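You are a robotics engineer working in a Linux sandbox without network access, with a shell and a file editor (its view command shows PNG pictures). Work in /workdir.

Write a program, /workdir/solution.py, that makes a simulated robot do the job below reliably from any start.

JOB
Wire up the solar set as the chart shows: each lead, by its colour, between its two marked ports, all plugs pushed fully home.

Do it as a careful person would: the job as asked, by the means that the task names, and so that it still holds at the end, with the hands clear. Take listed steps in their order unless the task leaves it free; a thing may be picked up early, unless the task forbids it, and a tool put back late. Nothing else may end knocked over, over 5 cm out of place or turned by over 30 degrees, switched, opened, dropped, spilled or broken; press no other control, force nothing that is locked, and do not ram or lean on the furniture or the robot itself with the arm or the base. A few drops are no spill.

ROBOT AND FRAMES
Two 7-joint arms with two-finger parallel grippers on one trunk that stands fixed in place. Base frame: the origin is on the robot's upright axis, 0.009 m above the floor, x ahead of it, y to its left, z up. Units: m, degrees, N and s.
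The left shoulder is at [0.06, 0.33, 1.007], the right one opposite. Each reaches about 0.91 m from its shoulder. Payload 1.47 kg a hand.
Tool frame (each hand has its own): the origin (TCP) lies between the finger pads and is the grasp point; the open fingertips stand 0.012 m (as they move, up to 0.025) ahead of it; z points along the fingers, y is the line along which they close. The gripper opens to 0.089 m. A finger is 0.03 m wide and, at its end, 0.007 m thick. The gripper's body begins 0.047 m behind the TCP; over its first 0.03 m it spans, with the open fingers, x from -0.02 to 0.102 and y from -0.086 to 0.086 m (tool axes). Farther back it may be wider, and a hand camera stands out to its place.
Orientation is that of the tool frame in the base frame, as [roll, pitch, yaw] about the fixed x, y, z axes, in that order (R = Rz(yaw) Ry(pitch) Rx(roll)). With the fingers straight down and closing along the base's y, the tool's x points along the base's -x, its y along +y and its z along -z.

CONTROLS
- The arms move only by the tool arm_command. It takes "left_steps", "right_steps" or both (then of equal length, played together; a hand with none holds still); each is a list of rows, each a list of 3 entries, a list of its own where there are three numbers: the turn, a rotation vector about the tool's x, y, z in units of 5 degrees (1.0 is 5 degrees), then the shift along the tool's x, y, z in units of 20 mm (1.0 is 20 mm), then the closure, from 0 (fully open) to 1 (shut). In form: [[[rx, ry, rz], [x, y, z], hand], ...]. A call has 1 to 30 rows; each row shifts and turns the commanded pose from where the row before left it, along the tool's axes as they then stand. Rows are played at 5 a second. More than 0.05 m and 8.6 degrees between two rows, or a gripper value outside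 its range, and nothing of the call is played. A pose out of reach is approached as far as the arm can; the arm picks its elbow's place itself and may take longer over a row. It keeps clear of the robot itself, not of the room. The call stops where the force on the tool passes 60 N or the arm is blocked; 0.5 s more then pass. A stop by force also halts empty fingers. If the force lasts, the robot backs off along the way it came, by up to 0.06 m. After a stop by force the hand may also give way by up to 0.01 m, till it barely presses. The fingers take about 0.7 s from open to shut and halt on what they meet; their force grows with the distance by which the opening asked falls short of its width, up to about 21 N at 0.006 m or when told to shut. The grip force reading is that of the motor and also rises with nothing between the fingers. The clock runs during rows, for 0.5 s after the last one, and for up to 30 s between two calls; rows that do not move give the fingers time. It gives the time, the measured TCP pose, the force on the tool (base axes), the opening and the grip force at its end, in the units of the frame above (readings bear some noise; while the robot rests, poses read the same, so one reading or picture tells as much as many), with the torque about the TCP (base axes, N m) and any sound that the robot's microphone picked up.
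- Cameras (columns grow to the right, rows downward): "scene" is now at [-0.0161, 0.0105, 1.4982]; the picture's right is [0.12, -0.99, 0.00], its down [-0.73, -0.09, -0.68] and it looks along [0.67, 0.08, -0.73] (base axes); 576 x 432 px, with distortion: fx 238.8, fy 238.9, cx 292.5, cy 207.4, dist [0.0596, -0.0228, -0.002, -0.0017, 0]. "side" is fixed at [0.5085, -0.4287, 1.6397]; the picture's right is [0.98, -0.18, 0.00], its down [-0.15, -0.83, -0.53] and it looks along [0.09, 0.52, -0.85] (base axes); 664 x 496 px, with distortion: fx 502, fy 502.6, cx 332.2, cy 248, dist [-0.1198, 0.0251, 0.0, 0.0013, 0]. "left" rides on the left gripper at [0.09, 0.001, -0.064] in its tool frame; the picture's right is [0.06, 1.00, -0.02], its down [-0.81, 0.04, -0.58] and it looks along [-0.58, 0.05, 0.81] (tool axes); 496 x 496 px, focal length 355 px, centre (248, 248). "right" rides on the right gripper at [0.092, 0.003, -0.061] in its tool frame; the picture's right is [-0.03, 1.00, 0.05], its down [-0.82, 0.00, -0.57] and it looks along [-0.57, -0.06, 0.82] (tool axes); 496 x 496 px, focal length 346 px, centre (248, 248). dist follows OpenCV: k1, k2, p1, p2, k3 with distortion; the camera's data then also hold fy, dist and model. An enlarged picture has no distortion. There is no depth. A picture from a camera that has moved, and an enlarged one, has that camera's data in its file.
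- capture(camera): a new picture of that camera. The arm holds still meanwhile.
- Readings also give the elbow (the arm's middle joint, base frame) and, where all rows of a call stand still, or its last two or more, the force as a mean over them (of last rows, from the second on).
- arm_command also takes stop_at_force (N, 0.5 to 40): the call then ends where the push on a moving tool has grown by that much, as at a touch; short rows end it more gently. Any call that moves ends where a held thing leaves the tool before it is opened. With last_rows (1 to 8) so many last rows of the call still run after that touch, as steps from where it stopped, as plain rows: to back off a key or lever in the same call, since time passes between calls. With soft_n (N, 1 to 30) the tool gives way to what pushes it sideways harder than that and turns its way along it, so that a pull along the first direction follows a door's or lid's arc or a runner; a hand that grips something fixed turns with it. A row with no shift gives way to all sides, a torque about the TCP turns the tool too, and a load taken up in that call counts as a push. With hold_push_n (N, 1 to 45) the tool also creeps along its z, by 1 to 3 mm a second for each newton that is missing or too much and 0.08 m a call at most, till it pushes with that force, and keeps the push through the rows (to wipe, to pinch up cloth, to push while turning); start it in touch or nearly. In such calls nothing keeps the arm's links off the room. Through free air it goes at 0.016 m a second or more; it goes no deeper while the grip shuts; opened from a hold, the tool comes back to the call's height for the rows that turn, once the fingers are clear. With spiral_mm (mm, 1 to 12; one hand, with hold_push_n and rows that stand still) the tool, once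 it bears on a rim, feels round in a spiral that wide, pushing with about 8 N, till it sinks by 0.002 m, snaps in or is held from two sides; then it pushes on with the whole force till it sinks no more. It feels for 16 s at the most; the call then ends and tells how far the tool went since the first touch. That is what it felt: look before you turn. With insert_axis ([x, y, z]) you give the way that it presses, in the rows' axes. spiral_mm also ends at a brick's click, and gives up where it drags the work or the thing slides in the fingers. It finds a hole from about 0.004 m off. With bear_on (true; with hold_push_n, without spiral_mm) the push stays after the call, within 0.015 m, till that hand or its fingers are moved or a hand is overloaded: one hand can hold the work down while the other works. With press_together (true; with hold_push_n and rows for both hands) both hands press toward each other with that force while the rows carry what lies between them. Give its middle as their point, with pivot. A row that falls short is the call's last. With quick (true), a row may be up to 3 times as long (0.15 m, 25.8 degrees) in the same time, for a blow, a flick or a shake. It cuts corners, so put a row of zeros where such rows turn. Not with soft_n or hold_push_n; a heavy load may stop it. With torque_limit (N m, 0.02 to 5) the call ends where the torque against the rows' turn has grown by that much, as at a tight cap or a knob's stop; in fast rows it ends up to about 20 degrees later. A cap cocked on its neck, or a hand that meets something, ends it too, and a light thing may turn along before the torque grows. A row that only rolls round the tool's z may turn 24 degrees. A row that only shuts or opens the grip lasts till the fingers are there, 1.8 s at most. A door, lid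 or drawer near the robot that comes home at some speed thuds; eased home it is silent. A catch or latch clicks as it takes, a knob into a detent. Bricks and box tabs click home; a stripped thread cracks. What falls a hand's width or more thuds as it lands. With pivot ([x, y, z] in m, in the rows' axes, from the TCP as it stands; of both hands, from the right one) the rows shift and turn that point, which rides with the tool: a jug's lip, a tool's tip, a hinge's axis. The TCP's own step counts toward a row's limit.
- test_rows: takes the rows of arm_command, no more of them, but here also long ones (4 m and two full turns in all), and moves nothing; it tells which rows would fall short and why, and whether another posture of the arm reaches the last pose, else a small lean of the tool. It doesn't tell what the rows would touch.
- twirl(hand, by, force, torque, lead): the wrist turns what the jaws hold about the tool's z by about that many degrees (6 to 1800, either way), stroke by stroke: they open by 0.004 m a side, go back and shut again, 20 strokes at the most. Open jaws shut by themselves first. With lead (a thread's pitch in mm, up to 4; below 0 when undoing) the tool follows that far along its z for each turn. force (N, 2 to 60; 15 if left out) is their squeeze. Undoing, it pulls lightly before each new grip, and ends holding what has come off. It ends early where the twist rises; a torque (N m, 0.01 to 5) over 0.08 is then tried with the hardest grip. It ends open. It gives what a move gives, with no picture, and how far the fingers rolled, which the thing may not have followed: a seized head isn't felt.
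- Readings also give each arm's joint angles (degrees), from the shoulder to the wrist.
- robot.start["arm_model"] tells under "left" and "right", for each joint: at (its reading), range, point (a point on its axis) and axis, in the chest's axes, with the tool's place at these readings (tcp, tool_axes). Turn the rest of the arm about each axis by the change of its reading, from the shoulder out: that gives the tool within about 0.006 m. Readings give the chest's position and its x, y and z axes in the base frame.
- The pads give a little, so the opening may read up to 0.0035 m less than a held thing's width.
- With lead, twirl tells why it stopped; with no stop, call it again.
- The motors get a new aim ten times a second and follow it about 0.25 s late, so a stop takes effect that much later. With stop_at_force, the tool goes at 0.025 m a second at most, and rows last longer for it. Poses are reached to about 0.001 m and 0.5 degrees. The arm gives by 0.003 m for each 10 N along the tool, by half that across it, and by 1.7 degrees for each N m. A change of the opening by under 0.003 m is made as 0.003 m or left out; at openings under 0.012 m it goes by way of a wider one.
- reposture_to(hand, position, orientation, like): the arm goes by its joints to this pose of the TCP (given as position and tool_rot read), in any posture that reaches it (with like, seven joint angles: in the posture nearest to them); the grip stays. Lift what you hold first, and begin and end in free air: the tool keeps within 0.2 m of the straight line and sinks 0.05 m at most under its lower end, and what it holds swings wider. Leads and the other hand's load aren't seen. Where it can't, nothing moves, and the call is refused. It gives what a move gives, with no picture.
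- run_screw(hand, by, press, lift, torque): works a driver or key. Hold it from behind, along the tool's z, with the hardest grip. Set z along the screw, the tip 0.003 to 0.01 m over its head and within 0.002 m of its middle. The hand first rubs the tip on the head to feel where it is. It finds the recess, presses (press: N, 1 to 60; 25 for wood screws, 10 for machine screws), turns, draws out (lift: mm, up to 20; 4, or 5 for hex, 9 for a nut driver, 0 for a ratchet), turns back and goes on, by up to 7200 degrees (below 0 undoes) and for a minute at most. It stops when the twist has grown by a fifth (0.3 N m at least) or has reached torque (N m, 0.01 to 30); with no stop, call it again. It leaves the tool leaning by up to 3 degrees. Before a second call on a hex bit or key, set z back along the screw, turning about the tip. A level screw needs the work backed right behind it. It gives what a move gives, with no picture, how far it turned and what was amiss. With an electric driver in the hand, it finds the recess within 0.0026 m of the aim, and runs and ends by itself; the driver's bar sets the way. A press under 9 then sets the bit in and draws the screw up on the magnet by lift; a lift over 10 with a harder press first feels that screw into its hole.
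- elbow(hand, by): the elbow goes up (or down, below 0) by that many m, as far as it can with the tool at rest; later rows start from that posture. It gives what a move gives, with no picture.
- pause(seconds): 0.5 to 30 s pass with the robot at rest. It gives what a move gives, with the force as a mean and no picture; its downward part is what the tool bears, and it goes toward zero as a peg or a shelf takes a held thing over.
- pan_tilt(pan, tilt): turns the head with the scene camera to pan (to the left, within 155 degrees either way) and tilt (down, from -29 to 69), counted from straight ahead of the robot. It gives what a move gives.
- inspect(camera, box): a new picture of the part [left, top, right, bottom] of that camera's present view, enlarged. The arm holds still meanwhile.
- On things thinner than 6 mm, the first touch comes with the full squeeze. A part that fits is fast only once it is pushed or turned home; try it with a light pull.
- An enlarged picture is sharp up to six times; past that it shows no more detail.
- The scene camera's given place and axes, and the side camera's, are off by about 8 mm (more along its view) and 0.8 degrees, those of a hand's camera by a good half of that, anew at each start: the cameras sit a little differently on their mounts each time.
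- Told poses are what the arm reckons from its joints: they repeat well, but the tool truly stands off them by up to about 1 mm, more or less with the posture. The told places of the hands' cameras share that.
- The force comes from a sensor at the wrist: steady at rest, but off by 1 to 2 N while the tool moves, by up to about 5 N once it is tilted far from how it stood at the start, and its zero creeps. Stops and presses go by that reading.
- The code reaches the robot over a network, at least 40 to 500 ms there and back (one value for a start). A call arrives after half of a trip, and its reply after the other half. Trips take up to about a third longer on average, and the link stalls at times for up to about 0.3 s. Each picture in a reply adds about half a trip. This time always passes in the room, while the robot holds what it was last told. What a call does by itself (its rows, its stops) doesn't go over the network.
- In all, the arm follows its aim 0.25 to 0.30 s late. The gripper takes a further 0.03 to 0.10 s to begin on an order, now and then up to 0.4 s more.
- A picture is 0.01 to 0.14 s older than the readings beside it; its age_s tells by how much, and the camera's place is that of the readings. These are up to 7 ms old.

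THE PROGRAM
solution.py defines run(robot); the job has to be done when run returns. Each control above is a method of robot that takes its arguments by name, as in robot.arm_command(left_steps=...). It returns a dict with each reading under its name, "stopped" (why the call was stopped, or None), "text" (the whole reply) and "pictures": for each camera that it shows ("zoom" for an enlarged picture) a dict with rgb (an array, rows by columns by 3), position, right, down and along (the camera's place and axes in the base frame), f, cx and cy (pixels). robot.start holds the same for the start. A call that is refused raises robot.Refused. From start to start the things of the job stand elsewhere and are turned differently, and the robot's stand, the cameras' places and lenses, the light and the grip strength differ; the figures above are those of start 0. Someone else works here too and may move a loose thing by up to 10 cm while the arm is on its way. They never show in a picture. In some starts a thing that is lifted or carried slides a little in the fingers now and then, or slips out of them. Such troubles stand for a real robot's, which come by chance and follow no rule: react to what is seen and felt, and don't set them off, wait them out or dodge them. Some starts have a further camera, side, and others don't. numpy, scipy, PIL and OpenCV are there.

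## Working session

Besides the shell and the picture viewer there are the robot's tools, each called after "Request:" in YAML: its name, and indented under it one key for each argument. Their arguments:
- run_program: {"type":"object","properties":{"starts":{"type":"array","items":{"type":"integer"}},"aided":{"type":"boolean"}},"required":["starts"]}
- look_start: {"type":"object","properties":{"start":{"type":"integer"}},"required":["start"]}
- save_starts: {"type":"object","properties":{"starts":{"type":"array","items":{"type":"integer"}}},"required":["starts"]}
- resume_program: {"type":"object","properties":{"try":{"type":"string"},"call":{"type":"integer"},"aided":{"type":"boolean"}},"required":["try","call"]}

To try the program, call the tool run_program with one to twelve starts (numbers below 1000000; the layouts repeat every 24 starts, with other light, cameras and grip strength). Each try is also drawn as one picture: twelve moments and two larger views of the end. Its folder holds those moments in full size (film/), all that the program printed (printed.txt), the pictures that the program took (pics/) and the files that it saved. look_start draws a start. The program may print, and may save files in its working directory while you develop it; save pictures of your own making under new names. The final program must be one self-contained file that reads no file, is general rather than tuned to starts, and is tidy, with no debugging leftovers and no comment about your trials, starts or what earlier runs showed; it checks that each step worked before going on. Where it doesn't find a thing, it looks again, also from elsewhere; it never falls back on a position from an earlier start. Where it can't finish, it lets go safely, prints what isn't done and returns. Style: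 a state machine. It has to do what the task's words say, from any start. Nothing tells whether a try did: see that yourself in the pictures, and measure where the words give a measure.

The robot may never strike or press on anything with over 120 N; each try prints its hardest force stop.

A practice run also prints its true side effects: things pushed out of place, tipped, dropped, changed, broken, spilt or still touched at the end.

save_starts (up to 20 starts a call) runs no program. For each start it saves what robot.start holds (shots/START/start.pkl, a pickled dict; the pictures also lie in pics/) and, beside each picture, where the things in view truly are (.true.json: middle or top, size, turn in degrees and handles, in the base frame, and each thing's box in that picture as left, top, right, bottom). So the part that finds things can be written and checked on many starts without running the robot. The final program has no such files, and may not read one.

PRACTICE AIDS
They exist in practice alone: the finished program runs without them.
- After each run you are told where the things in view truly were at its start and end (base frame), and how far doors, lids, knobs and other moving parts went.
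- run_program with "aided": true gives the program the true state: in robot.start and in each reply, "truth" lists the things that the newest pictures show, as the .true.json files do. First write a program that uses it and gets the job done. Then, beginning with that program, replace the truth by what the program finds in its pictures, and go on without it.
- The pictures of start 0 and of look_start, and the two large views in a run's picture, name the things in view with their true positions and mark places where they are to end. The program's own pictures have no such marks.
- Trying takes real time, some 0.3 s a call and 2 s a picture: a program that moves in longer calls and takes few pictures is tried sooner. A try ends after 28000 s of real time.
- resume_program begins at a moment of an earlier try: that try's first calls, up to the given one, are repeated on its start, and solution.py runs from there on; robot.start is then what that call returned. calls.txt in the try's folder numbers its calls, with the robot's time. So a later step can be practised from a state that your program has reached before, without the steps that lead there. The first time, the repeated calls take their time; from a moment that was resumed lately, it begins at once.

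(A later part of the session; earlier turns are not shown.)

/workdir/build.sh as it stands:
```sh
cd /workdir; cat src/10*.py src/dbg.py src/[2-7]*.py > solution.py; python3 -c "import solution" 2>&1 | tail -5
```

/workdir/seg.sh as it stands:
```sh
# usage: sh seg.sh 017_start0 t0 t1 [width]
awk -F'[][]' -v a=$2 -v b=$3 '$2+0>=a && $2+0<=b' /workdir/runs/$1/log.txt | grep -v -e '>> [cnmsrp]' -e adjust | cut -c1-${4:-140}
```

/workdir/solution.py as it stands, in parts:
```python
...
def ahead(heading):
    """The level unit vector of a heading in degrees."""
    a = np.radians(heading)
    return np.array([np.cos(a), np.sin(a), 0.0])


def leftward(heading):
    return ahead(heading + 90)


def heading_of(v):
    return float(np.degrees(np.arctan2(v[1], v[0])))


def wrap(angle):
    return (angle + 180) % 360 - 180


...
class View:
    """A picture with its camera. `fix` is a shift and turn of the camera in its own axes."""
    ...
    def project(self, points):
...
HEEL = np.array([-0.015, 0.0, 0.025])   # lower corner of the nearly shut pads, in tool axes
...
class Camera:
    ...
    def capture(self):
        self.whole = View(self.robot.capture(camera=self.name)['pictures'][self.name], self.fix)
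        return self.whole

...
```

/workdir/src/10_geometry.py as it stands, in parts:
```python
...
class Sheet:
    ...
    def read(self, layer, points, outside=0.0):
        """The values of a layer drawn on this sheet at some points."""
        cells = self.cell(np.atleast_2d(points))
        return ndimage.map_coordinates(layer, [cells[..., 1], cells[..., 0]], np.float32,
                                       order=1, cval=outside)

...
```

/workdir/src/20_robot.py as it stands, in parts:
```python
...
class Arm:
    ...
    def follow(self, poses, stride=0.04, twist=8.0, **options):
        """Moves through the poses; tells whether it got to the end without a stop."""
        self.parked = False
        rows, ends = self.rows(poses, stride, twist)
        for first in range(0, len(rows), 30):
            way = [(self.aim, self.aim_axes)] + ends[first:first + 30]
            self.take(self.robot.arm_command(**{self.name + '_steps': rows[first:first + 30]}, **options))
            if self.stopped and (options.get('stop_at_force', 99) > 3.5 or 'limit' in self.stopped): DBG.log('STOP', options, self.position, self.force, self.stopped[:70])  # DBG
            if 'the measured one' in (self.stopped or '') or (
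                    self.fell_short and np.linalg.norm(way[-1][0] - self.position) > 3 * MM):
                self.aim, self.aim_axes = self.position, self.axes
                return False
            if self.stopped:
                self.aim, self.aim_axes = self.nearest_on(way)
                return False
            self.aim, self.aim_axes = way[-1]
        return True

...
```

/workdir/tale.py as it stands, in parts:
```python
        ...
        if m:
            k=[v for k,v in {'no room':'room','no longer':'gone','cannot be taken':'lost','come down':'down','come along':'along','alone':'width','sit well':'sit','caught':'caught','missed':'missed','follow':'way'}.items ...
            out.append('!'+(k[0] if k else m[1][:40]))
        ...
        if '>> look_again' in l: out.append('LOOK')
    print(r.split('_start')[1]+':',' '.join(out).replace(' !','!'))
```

```bash
cd /workdir && python3 - <<'E'
import re
s=open('tale.py').read()
s=s.replace("print(r.split('_start')[1]+':',' '.join(out).replace(' !','!'))","t=' '.join(out).replace(' !','!'); t=re.sub(r'( \\{msg\\})+',' {m}',t); t=re.sub(r'(?: rim){2,}',lambda m:' rim%d'%(len(m[0])//4),t); print(r.split('_start')[1]+':',t)")
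s=s.replace("'follow':'way'","'follow':'way','not go into':'into','not go home':'home'")
open('tale.py','w').write(s)
E
grep MSG runs/021_start46/log.txt | cut -c1-230 | sed -n '1p;6p;200p'; grep FANPOW runs/021_start39/steps.txt | head -8 | cut -c1-190; grep -e BATCHA -e LANPOW runs/021_start39/steps.txt | head -8 | cut -c1-190; echo; grep -e LANPOW -e RADPOW runs/021_start43/steps.txt | cut -c1-170; echo; grep BATUSB runs/021_start44/steps.txt | sed -n '1,6p;$p' | cut -c1-170
```

```text
[515] MSG right ['the right wrist leant on something, up to 29 N'] [ 0.4264 -0.4596  0.7794] [-0.2  0.3  0. ] 0.0297
[522] MSG right ['hardest press of base, trunk or arm so far: 66 N'] [ 0.4202 -0.4606  0.7823] [-0.2  0.3 -0.1] 0.0297
[876] MSG right ['hardest press of base, trunk or arm so far: 66 N'] [ 0.4773 -0.3353  0.7616] [0.  0.2 0.2] 0.0231
[1275] FANPOW d: 7.0/6N(0,0) 7.0/13N(0,-0) 7.1/21N(-0,-1)
[1290] FANPOW d: 7.0/7N(0,0) 6.8/13N(0,-0) 6.9/23N(-0,-2)
[1304] FANPOW d: 7.4/9N(0,0) 7.5/16N(-0,-0) 7.7/22N(-0,-1)
[1319] FANPOW d: 7.4/7N(0,0) 7.3/13N(-0,-1) 7.1/20N(0,-1)
[1334] FANPOW d: 7.3/10N(0,0) 7.3/16N(0,-0) 7.2/22N(0,-1)
[1348] FANPOW d: 7.6/9N(0,0) 7.6/16N(-0,-0) 7.5/23N(-0,-1) 7.4/29N(-0,-1) 7.8/34N(-0,-2) 7.7/37N(-0,-2)
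[1471] FANPOW d: 9.7/12N(0,0) 10.0/18N(0,-1) 10.0/24N(0,-1)
[1485] FANPOW d: 10.3/12N(0,0) 10.5/19N(0,-2)
[611] BATCHA d: 5.5/4N(0,0) 3.9/6N(-0,0) 0.5/7N(-0,-0)*
[879] LANPOW d: 5.4/2N(0,0) 3.2/4N(0,-0) -0.0/4N(0,-0)*

[224] RADPOW c: 5.2/7N(0,0) 5.2/13N(-0,-0) 4.8/18N(-1,-1) 4.6/24N(-1,-2)
[238] RADPOW c: 5.6/7N(0,0) 5.5/15N(-1,-1) 5.3/19N(-0,-2) 4.9/24N(-1,-3)
[251] RADPOW c: 6.2/9N(0,0) 6.1/15N(0,-0) 5.7/21N(-0,-2)
[264] RADPOW c: 6.2/9N(0,0) 6.2/15N(-0,0) 5.9/20N(-0,-1)
[275] RADPOW c: 5.8/7N(0,0) 5.8/13N(-0,-0) 5.3/19N(0,-2) 4.7/24N(0,-3)
[338] RADPOW c: 5.3/6N(0,0) 4.2/9N(-1,0) 4.1/14N(-1,-0) 4.0/17N(-1,-0) 3.9/20N(-1,-1) 3.5/24N(-2,-1) -0.0/20N(-2,-1)*
[461] LANPOW d: 8.2/6N(0,0) 7.6/12N(-0,-1) 7.6/18N(-0,-1) 7.6/24N(-1,-1)
[472] LANPOW d: 9.0/11N(0,0) 9.1/17N(-0,-0) 9.0/23N(-0,-0)
[483] LANPOW d: 9.1/10N(0,0) 9.1/16N(0,-0) 9.0/23N(-0,0)
[496] LANPOW d: 8.8/10N(0,0) 8.8/17N(0,-0) 8.7/23N(-0,-0)
[506] LANPOW d: 8.1/6N(0,0) 7.9/12N(-0,0) 7.4/16N(-1,1) 7.3/22N(-1,1)
[520] LANPOW d: 6.7/5N(0,0) 5.8/9N(-0,-0) 5.1/13N(-1,-1) 4.0/16N(-1,-0) 1.1/17N(-0,-0)*

[429] BATUSB a: 7.4/11N(0,0) 7.3/16N(1,-3) 7.0/20N(1,-3)
[446] BATUSB a: 8.2/12N(0,0) 7.7/16N(0,-2) 7.0/21N(-0,-4)
[463] BATUSB a: 7.8/11N(0,0) 6.7/16N(0,-2) 6.3/20N(0,-4)
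[479] BATUSB a: 8.3/11N(0,0) 7.6/16N(0,-2) 6.4/20N(0,-3)
[496] BATUSB a: 5.9/6N(0,0) 5.9/14N(0,-0) 4.8/19N(0,-2) 3.7/22N(1,-3) 2.8/26N(1,-4) 1.1/26N(1,-5) -0.9/27N(1,-5) -2.5/29N(1,-5) -2.5/30N(1,-4) -2.5/30N(2,-4) -2.1/0N(1,-5
[599] BATUSB a: 8.4/10N(0,0) 8.2/15N(-0,-1) 8.1/20N(-1,-1)
[975] BATUSB a: 6.1/3N(0,0) 3.9/5N(-0,-0) 0.9/5N(-0,-0)*
```

```bash
cd /workdir && grep -e adjust -e 'drop s' -e 'not sighted' runs/021_start39/log.txt | cut -c1-140 | head -16; grep -e '>> take' -e touch runs/021_start39/log.txt | cut -c1-70 | head -16 | paste - -; for s in 43 44; do grep -e adjust -e 'drop s' runs/021_start$s/log.txt | cut -c1-140 | head -12; done
```

```text
[56] adjust right [  3.5  -1.  -12.5  -9.9   2.4  -4. ] miss 0.21 0.42 POWER [ 0.7675 -0.1438  0.7699]
[104] adjust left [ 1.7 -1.4 -3.1  1.  -0.9 -3.9] miss 0.18 0.38 POWER [0.7226 0.0622 0.7722]
[114] adjust left [ 1.7 -1.4 -3.1  1.  -0.8 -4. ] miss 0.16 0.37 OUT [0.6178 0.5973 0.7697]
[293] adjust left [ 1.7 -1.4 -3.1  0.9 -0.8 -4.1] miss 0.15 0.36 SOLAR [0.6436 0.4576 0.7701]
[401] adjust right [  3.5  -1.  -12.5  -9.9   2.3  -3.8] miss 0.19 0.41 USB [0.7066 0.1634 0.7713]
[408] adjust right [  3.5  -1.  -12.5  -9.9   2.5  -4.1] miss 0.18 0.43 POWER [0.7225 0.0618 0.7738]
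[581] adjust left [ 1.7 -1.4 -3.1  0.9 -0.8 -4. ] miss 0.14 0.37 CHARGE [0.6778 0.3053 0.7694]
[643] adjust left [ 1.7 -1.4 -3.1  1.  -0.9 -3.9] miss 0.13 0.37 USB [0.7067 0.1638 0.7696]
[703] adjust left [ 1.7 -1.4 -3.1  0.9 -0.8 -4. ] miss 0.13 0.37 BATTERY [0.6549 0.4029 0.7698]
[846] adjust right [  3.5  -1.  -12.5  -9.9   2.4  -4.1] miss 0.16 0.43 POWER [ 0.7461 -0.0356  0.7711]
[912] adjust left [ 1.7 -1.4 -3.1  0.9 -0.8 -4. ] miss 0.12 0.37 LAMP [0.6969 0.211  0.7697]
[1435] adjust right [ 0.1  0.  -0.8  0.   1.6 -3.7] miss 0.13 0.25 POWER [ 0.7708 -0.1396  0.7604]
[1583] adjust right [ 0.   0.  -0.2 -0.2  1.6 -4.3] miss 0.07 0.15 POWER [ 0.7707 -0.1396  0.7598]
[1732] adjust right [ 0.   0.  -0.2 -0.2  1.4 -4.2] miss 0.08 0.17 POWER [ 0.7706 -0.1394  0.7597]
[1880] adjust left [ 1.7 -1.4 -3.1  0.9 -0.8 -4.1] miss 0.11 0.37 FAN [0.6873 0.258  0.7695]
[2096] adjust right [ 0.   0.  -0.4 -0.4  1.3 -4.3] miss 0.08 0.17 POWER [ 0.7707 -0.1394  0.7601]
[143] touch 3.9312 0.7348 [-0.6 -0.1  0.5] True	[185] touch 1.952 0.7329 [-0.4 -1.1  0.8] True
[224] touch 1.6863 0.7326 [-0.4 -0.4  0.3] True	[262] touch 2.0766 0.733 [-0.7 -0.2  0.3] True
[293] >> take_plug ('CHARGE CONTROLLER SOLAR', 'left')	[309] touch 1.931 0.7329 [-1.1 -0.6  0.7] True
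[367] touch -0.3167 0.7326 [-1.  -0.5  0.5] True	[408] >> take_plug ('HOUSE BATTERY USB', 'right')
[427] touch 0.2249 0.7331 [0.  0.  1.1] True	[581] >> take_plug ('HOUSE BATTERY CHARGE', 'left')
[595] touch -0.0248 0.733 [-0.6 -0.6  0.8] True	[643] >> take_plug ('HOUSE BATTERY USB', 'left')
[656] touch -0.3 0.7327 [-0.6  0.1  0.8] True	[703] >> take_plug ('CHARGE CONTROLLER BATTERY', 'left')
[714] >> take_plug ('WEATHER RADIO POWER', 'left')	[753] touch 4.1143 0.7371 [-0.4 -0.3  1.4] True
[51] adjust left [-0.  -2.2  8.3  5.2 -2.7  1.1] miss 0.14 0.24 POWER [0.7622 0.214  0.784 ]
[57] adjust left [-0.  -2.2  8.3  5.1 -2.7  0.9] miss 0.13 0.24 POWER [0.8351 0.1317 0.7836]
[66] adjust left [ 0.1 -2.2  8.3  4.9 -3.   1.1] miss 0.14 0.25 OUT [0.3339 0.6961 0.784 ]
[124] adjust left [ 0.  -2.2  8.3  4.9 -2.9  1.1] miss 0.13 0.24 USB [0.6294 0.3643 0.7841]
[131] adjust left [ 0.1 -2.2  8.3  4.9 -3.   1.1] miss 0.12 0.25 POWER [0.6951 0.2883 0.7835]
[374] adjust left [ 0.1 -2.2  8.3  4.9 -2.9  1.1] miss 0.11 0.25 LAMP [0.5964 0.4013 0.7839]
[642] adjust left [ 0.  -2.2  8.3  4.9 -2.9  1. ] miss 0.11 0.24 FAN [0.5631 0.4384 0.7842]
[766] adjust left [ 0.  -2.2  8.3  5.  -2.9  1. ] miss 0.10 0.24 CHARGE [0.5302 0.4756 0.7839]
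[830] adjust left [ 0.  -2.2  8.4  5.  -2.8  1. ] miss 0.10 0.25 BATTERY [0.4647 0.5468 0.7842]
[908] adjust left [ 0.  -2.3  8.3  4.8 -2.9  1. ] miss 0.10 0.24 SOLAR [0.4268 0.5903 0.7835]
[68] adjust right [  0.1  -1.2  -7.9 -17.3  -2.8   3.1] miss 0.11 0.23 POWER [ 0.7472 -0.1018  0.7812]
[76] adjust right [  0.1  -1.2  -7.9 -17.3  -2.9   3.3] miss 0.11 0.24 POWER [ 0.7557 -0.2114  0.7815]
[135] adjust left [ 4.3  2.6 -3.4  3.4  7.   1.6] miss 0.25 0.58 LAMP [0.7261 0.1481 0.7817]
[145] adjust left [ 4.3  2.7 -3.4  3.6  6.8  2. ] miss 0.22 0.65 OUT [0.6948 0.542  0.7811]
[268] adjust left [ 4.3  2.6 -3.4  3.4  7.   1.6] miss 0.22 0.59 CHARGE [0.7181 0.2512 0.7812]
[384] adjust right [  0.1  -1.2  -7.9 -17.3  -2.8   3.2] miss 0.10 0.23 USB [0.7314 0.0952 0.7814]
[393] adjust right [  0.1  -1.2  -7.9 -17.3  -2.8   3.1] miss 0.09 0.23 POWER [ 0.7373 -0.0021  0.7834]
[555] adjust left [ 4.3  2.6 -3.4  3.5  6.9  1.8] miss 0.20 0.61 USB [0.7309 0.0961 0.7822]
[563] adjust left [ 4.3  2.6 -3.4  3.4  7.   1.5] miss 0.20 0.57 POWER [ 0.737  -0.0009  0.7843]
[1313] adjust left [ 4.3  2.6 -3.4  3.5  6.9  1.8] miss 0.20 0.61 BATTERY [0.711  0.3419 0.7811]
[1389] adjust left [ 4.3  2.6 -3.4  3.5  6.9  1.8] miss 0.18 0.62 SOLAR [0.7064 0.402  0.782 ]
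[2638] adjust left [ 4.3  2.6 -3.4  3.4  7.   1.6] miss 0.18 0.59 FAN [0.7225 0.1992 0.7822]
```

```bash
cd /workdir && head -3 runs/021_start39/calls.txt | cut -c1-200; grep -n inspect runs/021_start39/calls.txt | sed -n 200p | cut -c1-200; cat > zooms.py <<'E'
# usage: zooms.py run t0 t1 -> zoom pictures taken between two robot times
import sys,re,os
r,a,b=sys.argv[1],float(sys.argv[2]),float(sys.argv[3])
for l in open(f'runs/{r}/calls.txt'):
    m=re.match(r'\s*(\d+)\D+?([\d.]+)',l)
    if m and 'inspect' in l and a<=float(m[2])<=b: print(f'runs/{r}/pics/{int(m[1]):03d}_zoom.png',end=' ')
E
python3 zooms.py 021_start39 1262 1285; ls runs/021_start39/pics | sed -n '400,403p'; ls runs/021_start39/pics | wc -l
```

```text
1 3.9 s reposture_to
2 7.7 s reposture_to
3 7.9 s capture
907:907 1215.2 s inspect
runs/021_start39/pics/942_zoom.png runs/021_start39/pics/952_zoom.png 1734_zoom.png
1735_zoom.json
1735_zoom.png
1736_zoom.json
1696
```

```bash
cd /workdir && ls runs/021_start39/pics | grep -E '^9[3-5][0-9]_.*png' | tr '\n' ' '; awk '$1>=930 && $1<=956' runs/021_start39/calls.txt | grep -e inspect -e capture | tr '\n' ';'; sh seg.sh 021_start39 1240 1285 | cut -c1-110;  sh seg.sh 021_start43 195 232 | cut -c1-110; sh seg.sh 021_start44 405 438| cut -c1-110;  for x in "39 1272" "43 222" "44 427" "39 440"; do set -- $x; awk -v t=$2 '$2>=t-8 && $2<=t+2' runs/021_start$1/calls.txt | tr '\n' ';' | sed 's/ s / /g; s/arm_command/a/g'; echo; done
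```

```text
934_zoom.png 939_zoom.png 946_zoom.png 956_scene.png 957_zoom.png 958_zoom.png 959_zoom.png 938 1256.9 s inspect;942 1269.9 s inspect;952 1282.2 s inspect;955 1285.5 s inspect;[1253] touch -0.8877 0.732 [-0.4 -0.9  0.3] True
[1257] hold 1.656 0.014
[1257] width 0.014 0.0119 0.0254 1.0 [-0.4 -0.7 -0.3] 2.1344 0.0 False
[1270] hold 0.0108 0.014
[1280] push [-20.5  -4.5   4.8] []
[1281] pushed 7.0964 []
[1282] hold -0.0592 0.014
[1285] hold 0.4568 0.014
[206] touch -0.2124 0.7455 [ 0.4 -0.4  1.1] True
[209] hold 0.2151 0.0126
[209] width 0.0126 0.0118 0.0252 1.0 [ 0.3 -0.2  0.7] 0.0 0.0 False
[218] hold -0.1404 0.0126
[229] push [-20.9 -12.    2.4] []
[230] pushed 4.6255 []
[232] hold -0.7433 0.0126
[413] touch 1.1999 0.7414 [ 1.1 -0.1 -0.4] True
[417] hold 1.6254 0.0172
[417] width 0.0172 0.0164 0.027 0.9533 [ 1.1 -0.2 -0.7] 1.3838 8.0 False
[426] hold 0.8838 0.0172
[434] push [-19.8  -5.4  -0.2] []
[436] pushed 7.0283 []
[437] hold -1.4349 0.0167
940 1268.5 a;941 1269.7 pause;942 1269.9 inspect;943 1272.4 a;944 1273.4 a;
182 217.4 a;183 218.5 pause;184 218.6 inspect;185 221.2 a;186 222.0 a;187 222.9 a;188 223.8 a;
282 424.7 a;283 426.0 pause;284 426.4 inspect;285 428.9 a;
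327 437.5 a;328 438.6 pause;329 438.8 inspect;
```

```bash
cd /workdir && cat > exp/peek.py <<'E'


def run(robot):
    import pickle
    out = {}
    for name in ('left', 'right'):
        p = np.array(robot.start[name + '_position'])
        if p[2] > 1.0: continue
        R = Rotation.from_euler('xyz', robot.start[name + '_tool_rot'], degrees=True).as_matrix()
        r = robot.capture(camera=name); T = r['truth']; T = T if isinstance(T, list) else T['things']
        h = heading_of(R[:, 2]); heel = p + R @ HEEL
        t = min((t for t in T if 'plug' in t['name']), key=lambda t: np.linalg.norm(t['centre'] - heel))
        d = np.array(t['centre']) - heel
        print(name, (np.array([d @ ahead(h), d @ leftward(h), d[2]]) * 1000).round(1), 'yaw %.0f' % wrap(t['yaw'] + 90 - h), t['tilt'], t['size'])
        ims = []
        for cam, rad in ((name, 0.035), ('scene', 0.03)):
            v = View(robot.capture(camera=cam)['pictures'][cam]); c = v.project(np.array(t['centre'])); s = max(rad * v.focal[0] / np.linalg.norm(v.origin - heel), 40)
            im = robot.inspect(camera=cam, box=[int(x) for x in (c[0] - s, c[1] - s, c[0] + s, c[1] + s)])['pictures']['zoom']['rgb']
            ims.append(cv2.resize(np.asarray(im), (330, 330), interpolation=cv2.INTER_AREA))
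        cv2.imwrite('peek.png', np.vstack(ims)[..., ::-1])
E
sh build.sh; cat exp/peek.py >> solution.py
```

```text
(no output)
```

Request:
resume_program:
  try: "021_start43"
  call: 184
  aided: true

```text
start 43: the program ran to its end; ended at 220 s after 5 calls; force stops 0; side effects: black lead b is still touched; picture: runs/022_start43/film.png
truly, at the start (base frame, m): yellow lead middle [0.269, 0.563, 0.749]; yellow plug middle [0.173, 0.666, 0.751], turned 54.0 degrees; yellow plug middle [0.317, 0.432, 0.751], turned -169.0 degrees; red lead middle [0.426, 0.523, 0.749]; red plug middle [0.318, 0.609, 0.751], turned 67.0 degrees; red plug middle [0.543, 0.443, 0.751], turned -133.0 degrees; blue lead middle [0.488, 0.258, 0.748]; blue plug middle [0.322, 0.481, 0.751], turned 27.0 degrees; blue plug middle [0.664, 0.05, 0.751], turned -114.0 degrees; green lead middle [0.656, 0.181, 0.748]; green plug middle [0.514, 0.323, 0.751], turned 45.0 degrees; green plug middle [0.798, 0.039, 0.751], turned -135.0 degrees; black lead middle [0.651, 0.188, 0.752]; black plug middle [0.589, 0.315, 0.75], turned 17.0 degrees; black plug middle [0.765, 0.139, 0.75], turned -80.0 degrees
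truly, at the end (base frame, m): yellow lead middle [0.269, 0.563, 0.749]; yellow plug middle [0.173, 0.666, 0.751], turned 54.0 degrees; yellow plug middle [0.317, 0.432, 0.751], turned -169.0 degrees; red lead middle [0.355, 0.54, 0.749]; red plug middle [0.259, 0.635, 0.752], turned 46.0 degrees; red plug middle [0.481, 0.48, 0.751], turned -120.0 degrees; blue lead middle [0.488, 0.258, 0.748]; blue plug middle [0.322, 0.481, 0.751], turned 27.0 degrees; blue plug middle [0.664, 0.05, 0.751], turned -114.0 degrees; green lead middle [0.656, 0.181, 0.748]; green plug middle [0.514, 0.323, 0.751], turned 45.0 degrees; green plug middle [0.798, 0.039, 0.751], turned -135.0 degrees; black lead middle [0.579, 0.252, 0.784]; black plug middle [0.62, 0.355, 0.784], turned -48.0 degrees; black plug middle [0.655, 0.251, 0.803], turned -49.0 degrees
left [11.   0.3  4. ] yaw -0 90 [0.012, 0.009, 0.041]
```

Request:
resume_program:
  try: "021_start44"
  call: 284
  aided: true

```text
start 44: the program ran to its end; ended at 429 s after 5 calls; force stops 0; side effects: black lead a is still touched; picture: runs/023_start44/film.png
truly, at the start (base frame, m): yellow lead middle [0.577, 0.388, 0.747]; yellow plug middle [0.588, 0.532, 0.749], turned -4.0 degrees; yellow plug middle [0.565, 0.255, 0.75], turned -169.0 degrees; red lead middle [0.618, 0.421, 0.744]; red plug middle [0.668, 0.548, 0.747], turned -23.0 degrees; red plug middle [0.644, 0.287, 0.747], turned -154.0 degrees; blue lead middle [0.624, 0.052, 0.744]; blue plug middle [0.602, 0.315, 0.747], turned 44.0 degrees; blue plug middle [0.703, -0.208, 0.747], turned -148.0 degrees; green lead middle [0.568, -0.019, 0.744]; green plug middle [0.576, 0.169, 0.747], turned -44.0 degrees; green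 plug middle [0.573, -0.218, 0.747], turned 167.0 degrees; black lead middle [0.684, 0.007, 0.745]; black plug middle [0.635, 0.141, 0.746], turned 56.0 degrees; black plug middle [0.722, -0.137, 0.746], turned -166.0 degrees
truly, at the end (base frame, m): yellow lead middle [0.576, 0.388, 0.747]; yellow plug middle [0.588, 0.532, 0.749], turned -5.0 degrees; yellow plug middle [0.565, 0.255, 0.75], turned -169.0 degrees; red lead middle [0.619, 0.321, 0.756]; red plug middle [0.628, 0.452, 0.747], turned -12.0 degrees; red plug middle [0.706, 0.249, 0.781], turned -86.0 degrees; blue lead middle [0.6, 0.019, 0.747]; blue plug middle [0.581, 0.295, 0.748], turned 3.0 degrees; blue plug middle [0.717, -0.231, 0.747], turned -137.0 degrees; green lead middle [0.566, -0.02, 0.744]; green plug middle [0.576, 0.17, 0.747], turned -43.0 degrees; green plug middle [0.573, -0.219, 0.747], turned 167.0 degrees; black lead middle [0.599, 0.013, 0.768]; black plug middle [0.68, 0.091, 0.8], turned -83.0 degrees; black plug middle [0.617, -0.12, 0.747], turned -159.0 degrees
right [13.   0.1  3.7] yaw 3 90 [0.017, 0.009, 0.046]
```

Request:
resume_program:
  try: "021_start39"
  call: 329
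  aided: true

```text
start 39: the program ran to its end; ended at 440 s after 5 calls; force stops 0; side effects: black lead a is still touched; picture: runs/024_start39/film.png
truly, at the start (base frame, m): yellow lead middle [0.465, 0.474, 0.736]; yellow plug middle [0.506, 0.585, 0.738], turned -26.0 degrees; yellow plug middle [0.502, 0.347, 0.738], turned -156.0 degrees; red lead middle [0.589, 0.498, 0.737]; red plug middle [0.515, 0.618, 0.738], turned 37.0 degrees; red plug middle [0.635, 0.366, 0.738], turned -169.0 degrees; blue lead middle [0.599, 0.264, 0.735]; blue plug middle [0.609, 0.549, 0.738], turned -3.0 degrees; blue plug middle [0.572, -0.014, 0.738], turned 148.0 degrees; green lead middle [0.611, 0.045, 0.736]; green plug middle [0.595, 0.243, 0.738], turned 11.0 degrees; green plug middle [0.617, -0.155, 0.738], turned -179.0 degrees; black lead middle [0.679, 0.022, 0.735]; black plug middle [0.642, 0.165, 0.737], turned 12.0 degrees; black plug middle [0.691, -0.126, 0.737], turned 177.0 degrees
truly, at the end (base frame, m): yellow lead middle [0.516, 0.484, 0.747]; yellow plug middle [0.489, 0.59, 0.738], turned 0.0 degrees; yellow plug middle [0.631, 0.455, 0.77], turned -79.0 degrees; red lead middle [0.555, 0.401, 0.737]; red plug middle [0.52, 0.538, 0.738], turned 11.0 degrees; red plug middle [0.608, 0.269, 0.738], turned -153.0 degrees; blue lead middle [0.57, 0.256, 0.735]; blue plug middle [0.569, 0.54, 0.738], turned 2.0 degrees; blue plug middle [0.594, -0.021, 0.738], turned -175.0 degrees; green lead middle [0.607, 0.049, 0.735]; green plug middle [0.565, 0.241, 0.738], turned 20.0 degrees; green plug middle [0.617, -0.15, 0.738], turned -179.0 degrees; black lead middle [0.622, 0.033, 0.756]; black plug middle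 [0.655, 0.156, 0.788], turned -57.0 degrees; black plug middle [0.673, -0.099, 0.737], turned -150.0 degrees
right [12.2  2.9  3.2] yaw 21 90 [0.016, 0.008, 0.043]
```

Request:
resume_program:
  try: "021_start39"
  call: 942
  aided: true

```text
start 39: the program ran to its end; ended at 1267 s after 5 calls; force stops 0; side effects: blue lead b is still touched; picture: runs/025_start39/film.png
truly, at the start (base frame, m): yellow lead middle [0.465, 0.474, 0.736]; yellow plug middle [0.506, 0.585, 0.738], turned -26.0 degrees; yellow plug middle [0.502, 0.347, 0.738], turned -156.0 degrees; red lead middle [0.589, 0.498, 0.737]; red plug middle [0.515, 0.618, 0.738], turned 37.0 degrees; red plug middle [0.635, 0.366, 0.738], turned -169.0 degrees; blue lead middle [0.599, 0.264, 0.735]; blue plug middle [0.609, 0.549, 0.738], turned -3.0 degrees; blue plug middle [0.572, -0.014, 0.738], turned 148.0 degrees; green lead middle [0.611, 0.045, 0.736]; green plug middle [0.595, 0.243, 0.738], turned 11.0 degrees; green plug middle [0.617, -0.155, 0.738], turned -179.0 degrees; black lead middle [0.679, 0.022, 0.735]; black plug middle [0.642, 0.165, 0.737], turned 12.0 degrees; black plug middle [0.691, -0.126, 0.737], turned 177.0 degrees
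truly, at the end (base frame, m): yellow lead middle [0.496, 0.444, 0.742]; yellow plug middle [0.401, 0.451, 0.659], turned 55.0 degrees; yellow plug middle [0.631, 0.455, 0.769], turned -79.0 degrees; red lead middle [0.536, 0.316, 0.747]; red plug middle [0.453, 0.409, 0.738], turned 22.0 degrees; red plug middle [0.665, 0.303, 0.769], turned -79.0 degrees; blue lead middle [0.594, 0.039, 0.746]; blue plug middle [0.567, 0.317, 0.738], turned 1.0 degrees; blue plug middle [0.718, -0.157, 0.791], turned -83.0 degrees; green lead middle [0.627, 0.068, 0.751]; green plug middle [0.685, 0.208, 0.77], turned -78.0 degrees; green plug middle [0.733, -0.037, 0.769], turned -80.0 degrees; black lead middle [0.626, 0.088, 0.762]; black plug middle [0.694, 0.161, 0.77], turned -79.0 degrees; black plug middle [0.708, 0.059, 0.772], turned -78.0 degrees; red thumb nut middle [0.831, -0.533, 0.742], turned 12.0 degrees
right [13.5 -1.   5.7] yaw -5 90 [0.012, 0.011, 0.043]
```

```bash
cd /workdir && sh build.sh && wc -l src/* solution.py && cat build.sh && ls && ls runs | tail -20
```

```text
   209 src/10_geometry.py
   278 src/20_robot.py
    40 src/30_row.py
   259 src/32_ports.py
   215 src/40_leads.py
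   343 src/50_bench.py
   196 src/60_grips.py
   590 src/70_machine.py
    90 src/dbg.py
  2220 solution.py
  4440 total
cd /workdir; cat src/10*.py src/dbg.py src/[2-7]*.py > solution.py; python3 -c "import solution" 2>&1 | tail -5
build.sh
dev.py
ed.py
exp
forces.sh
mont.py
pics
pics.py
rep.sh
runs
seg.sh
shots
solution.py
src
start0
story.py
tale.py
v
zooms.py
019_start25
019_start27
019_start29
019_start31
019_start33
019_start36
020_start25
020_start29
020_start36
020_start38
021_start39
021_start43
021_start44
021_start45
021_start46
021_start47
022_start43
023_start44
024_start39
025_start39
```

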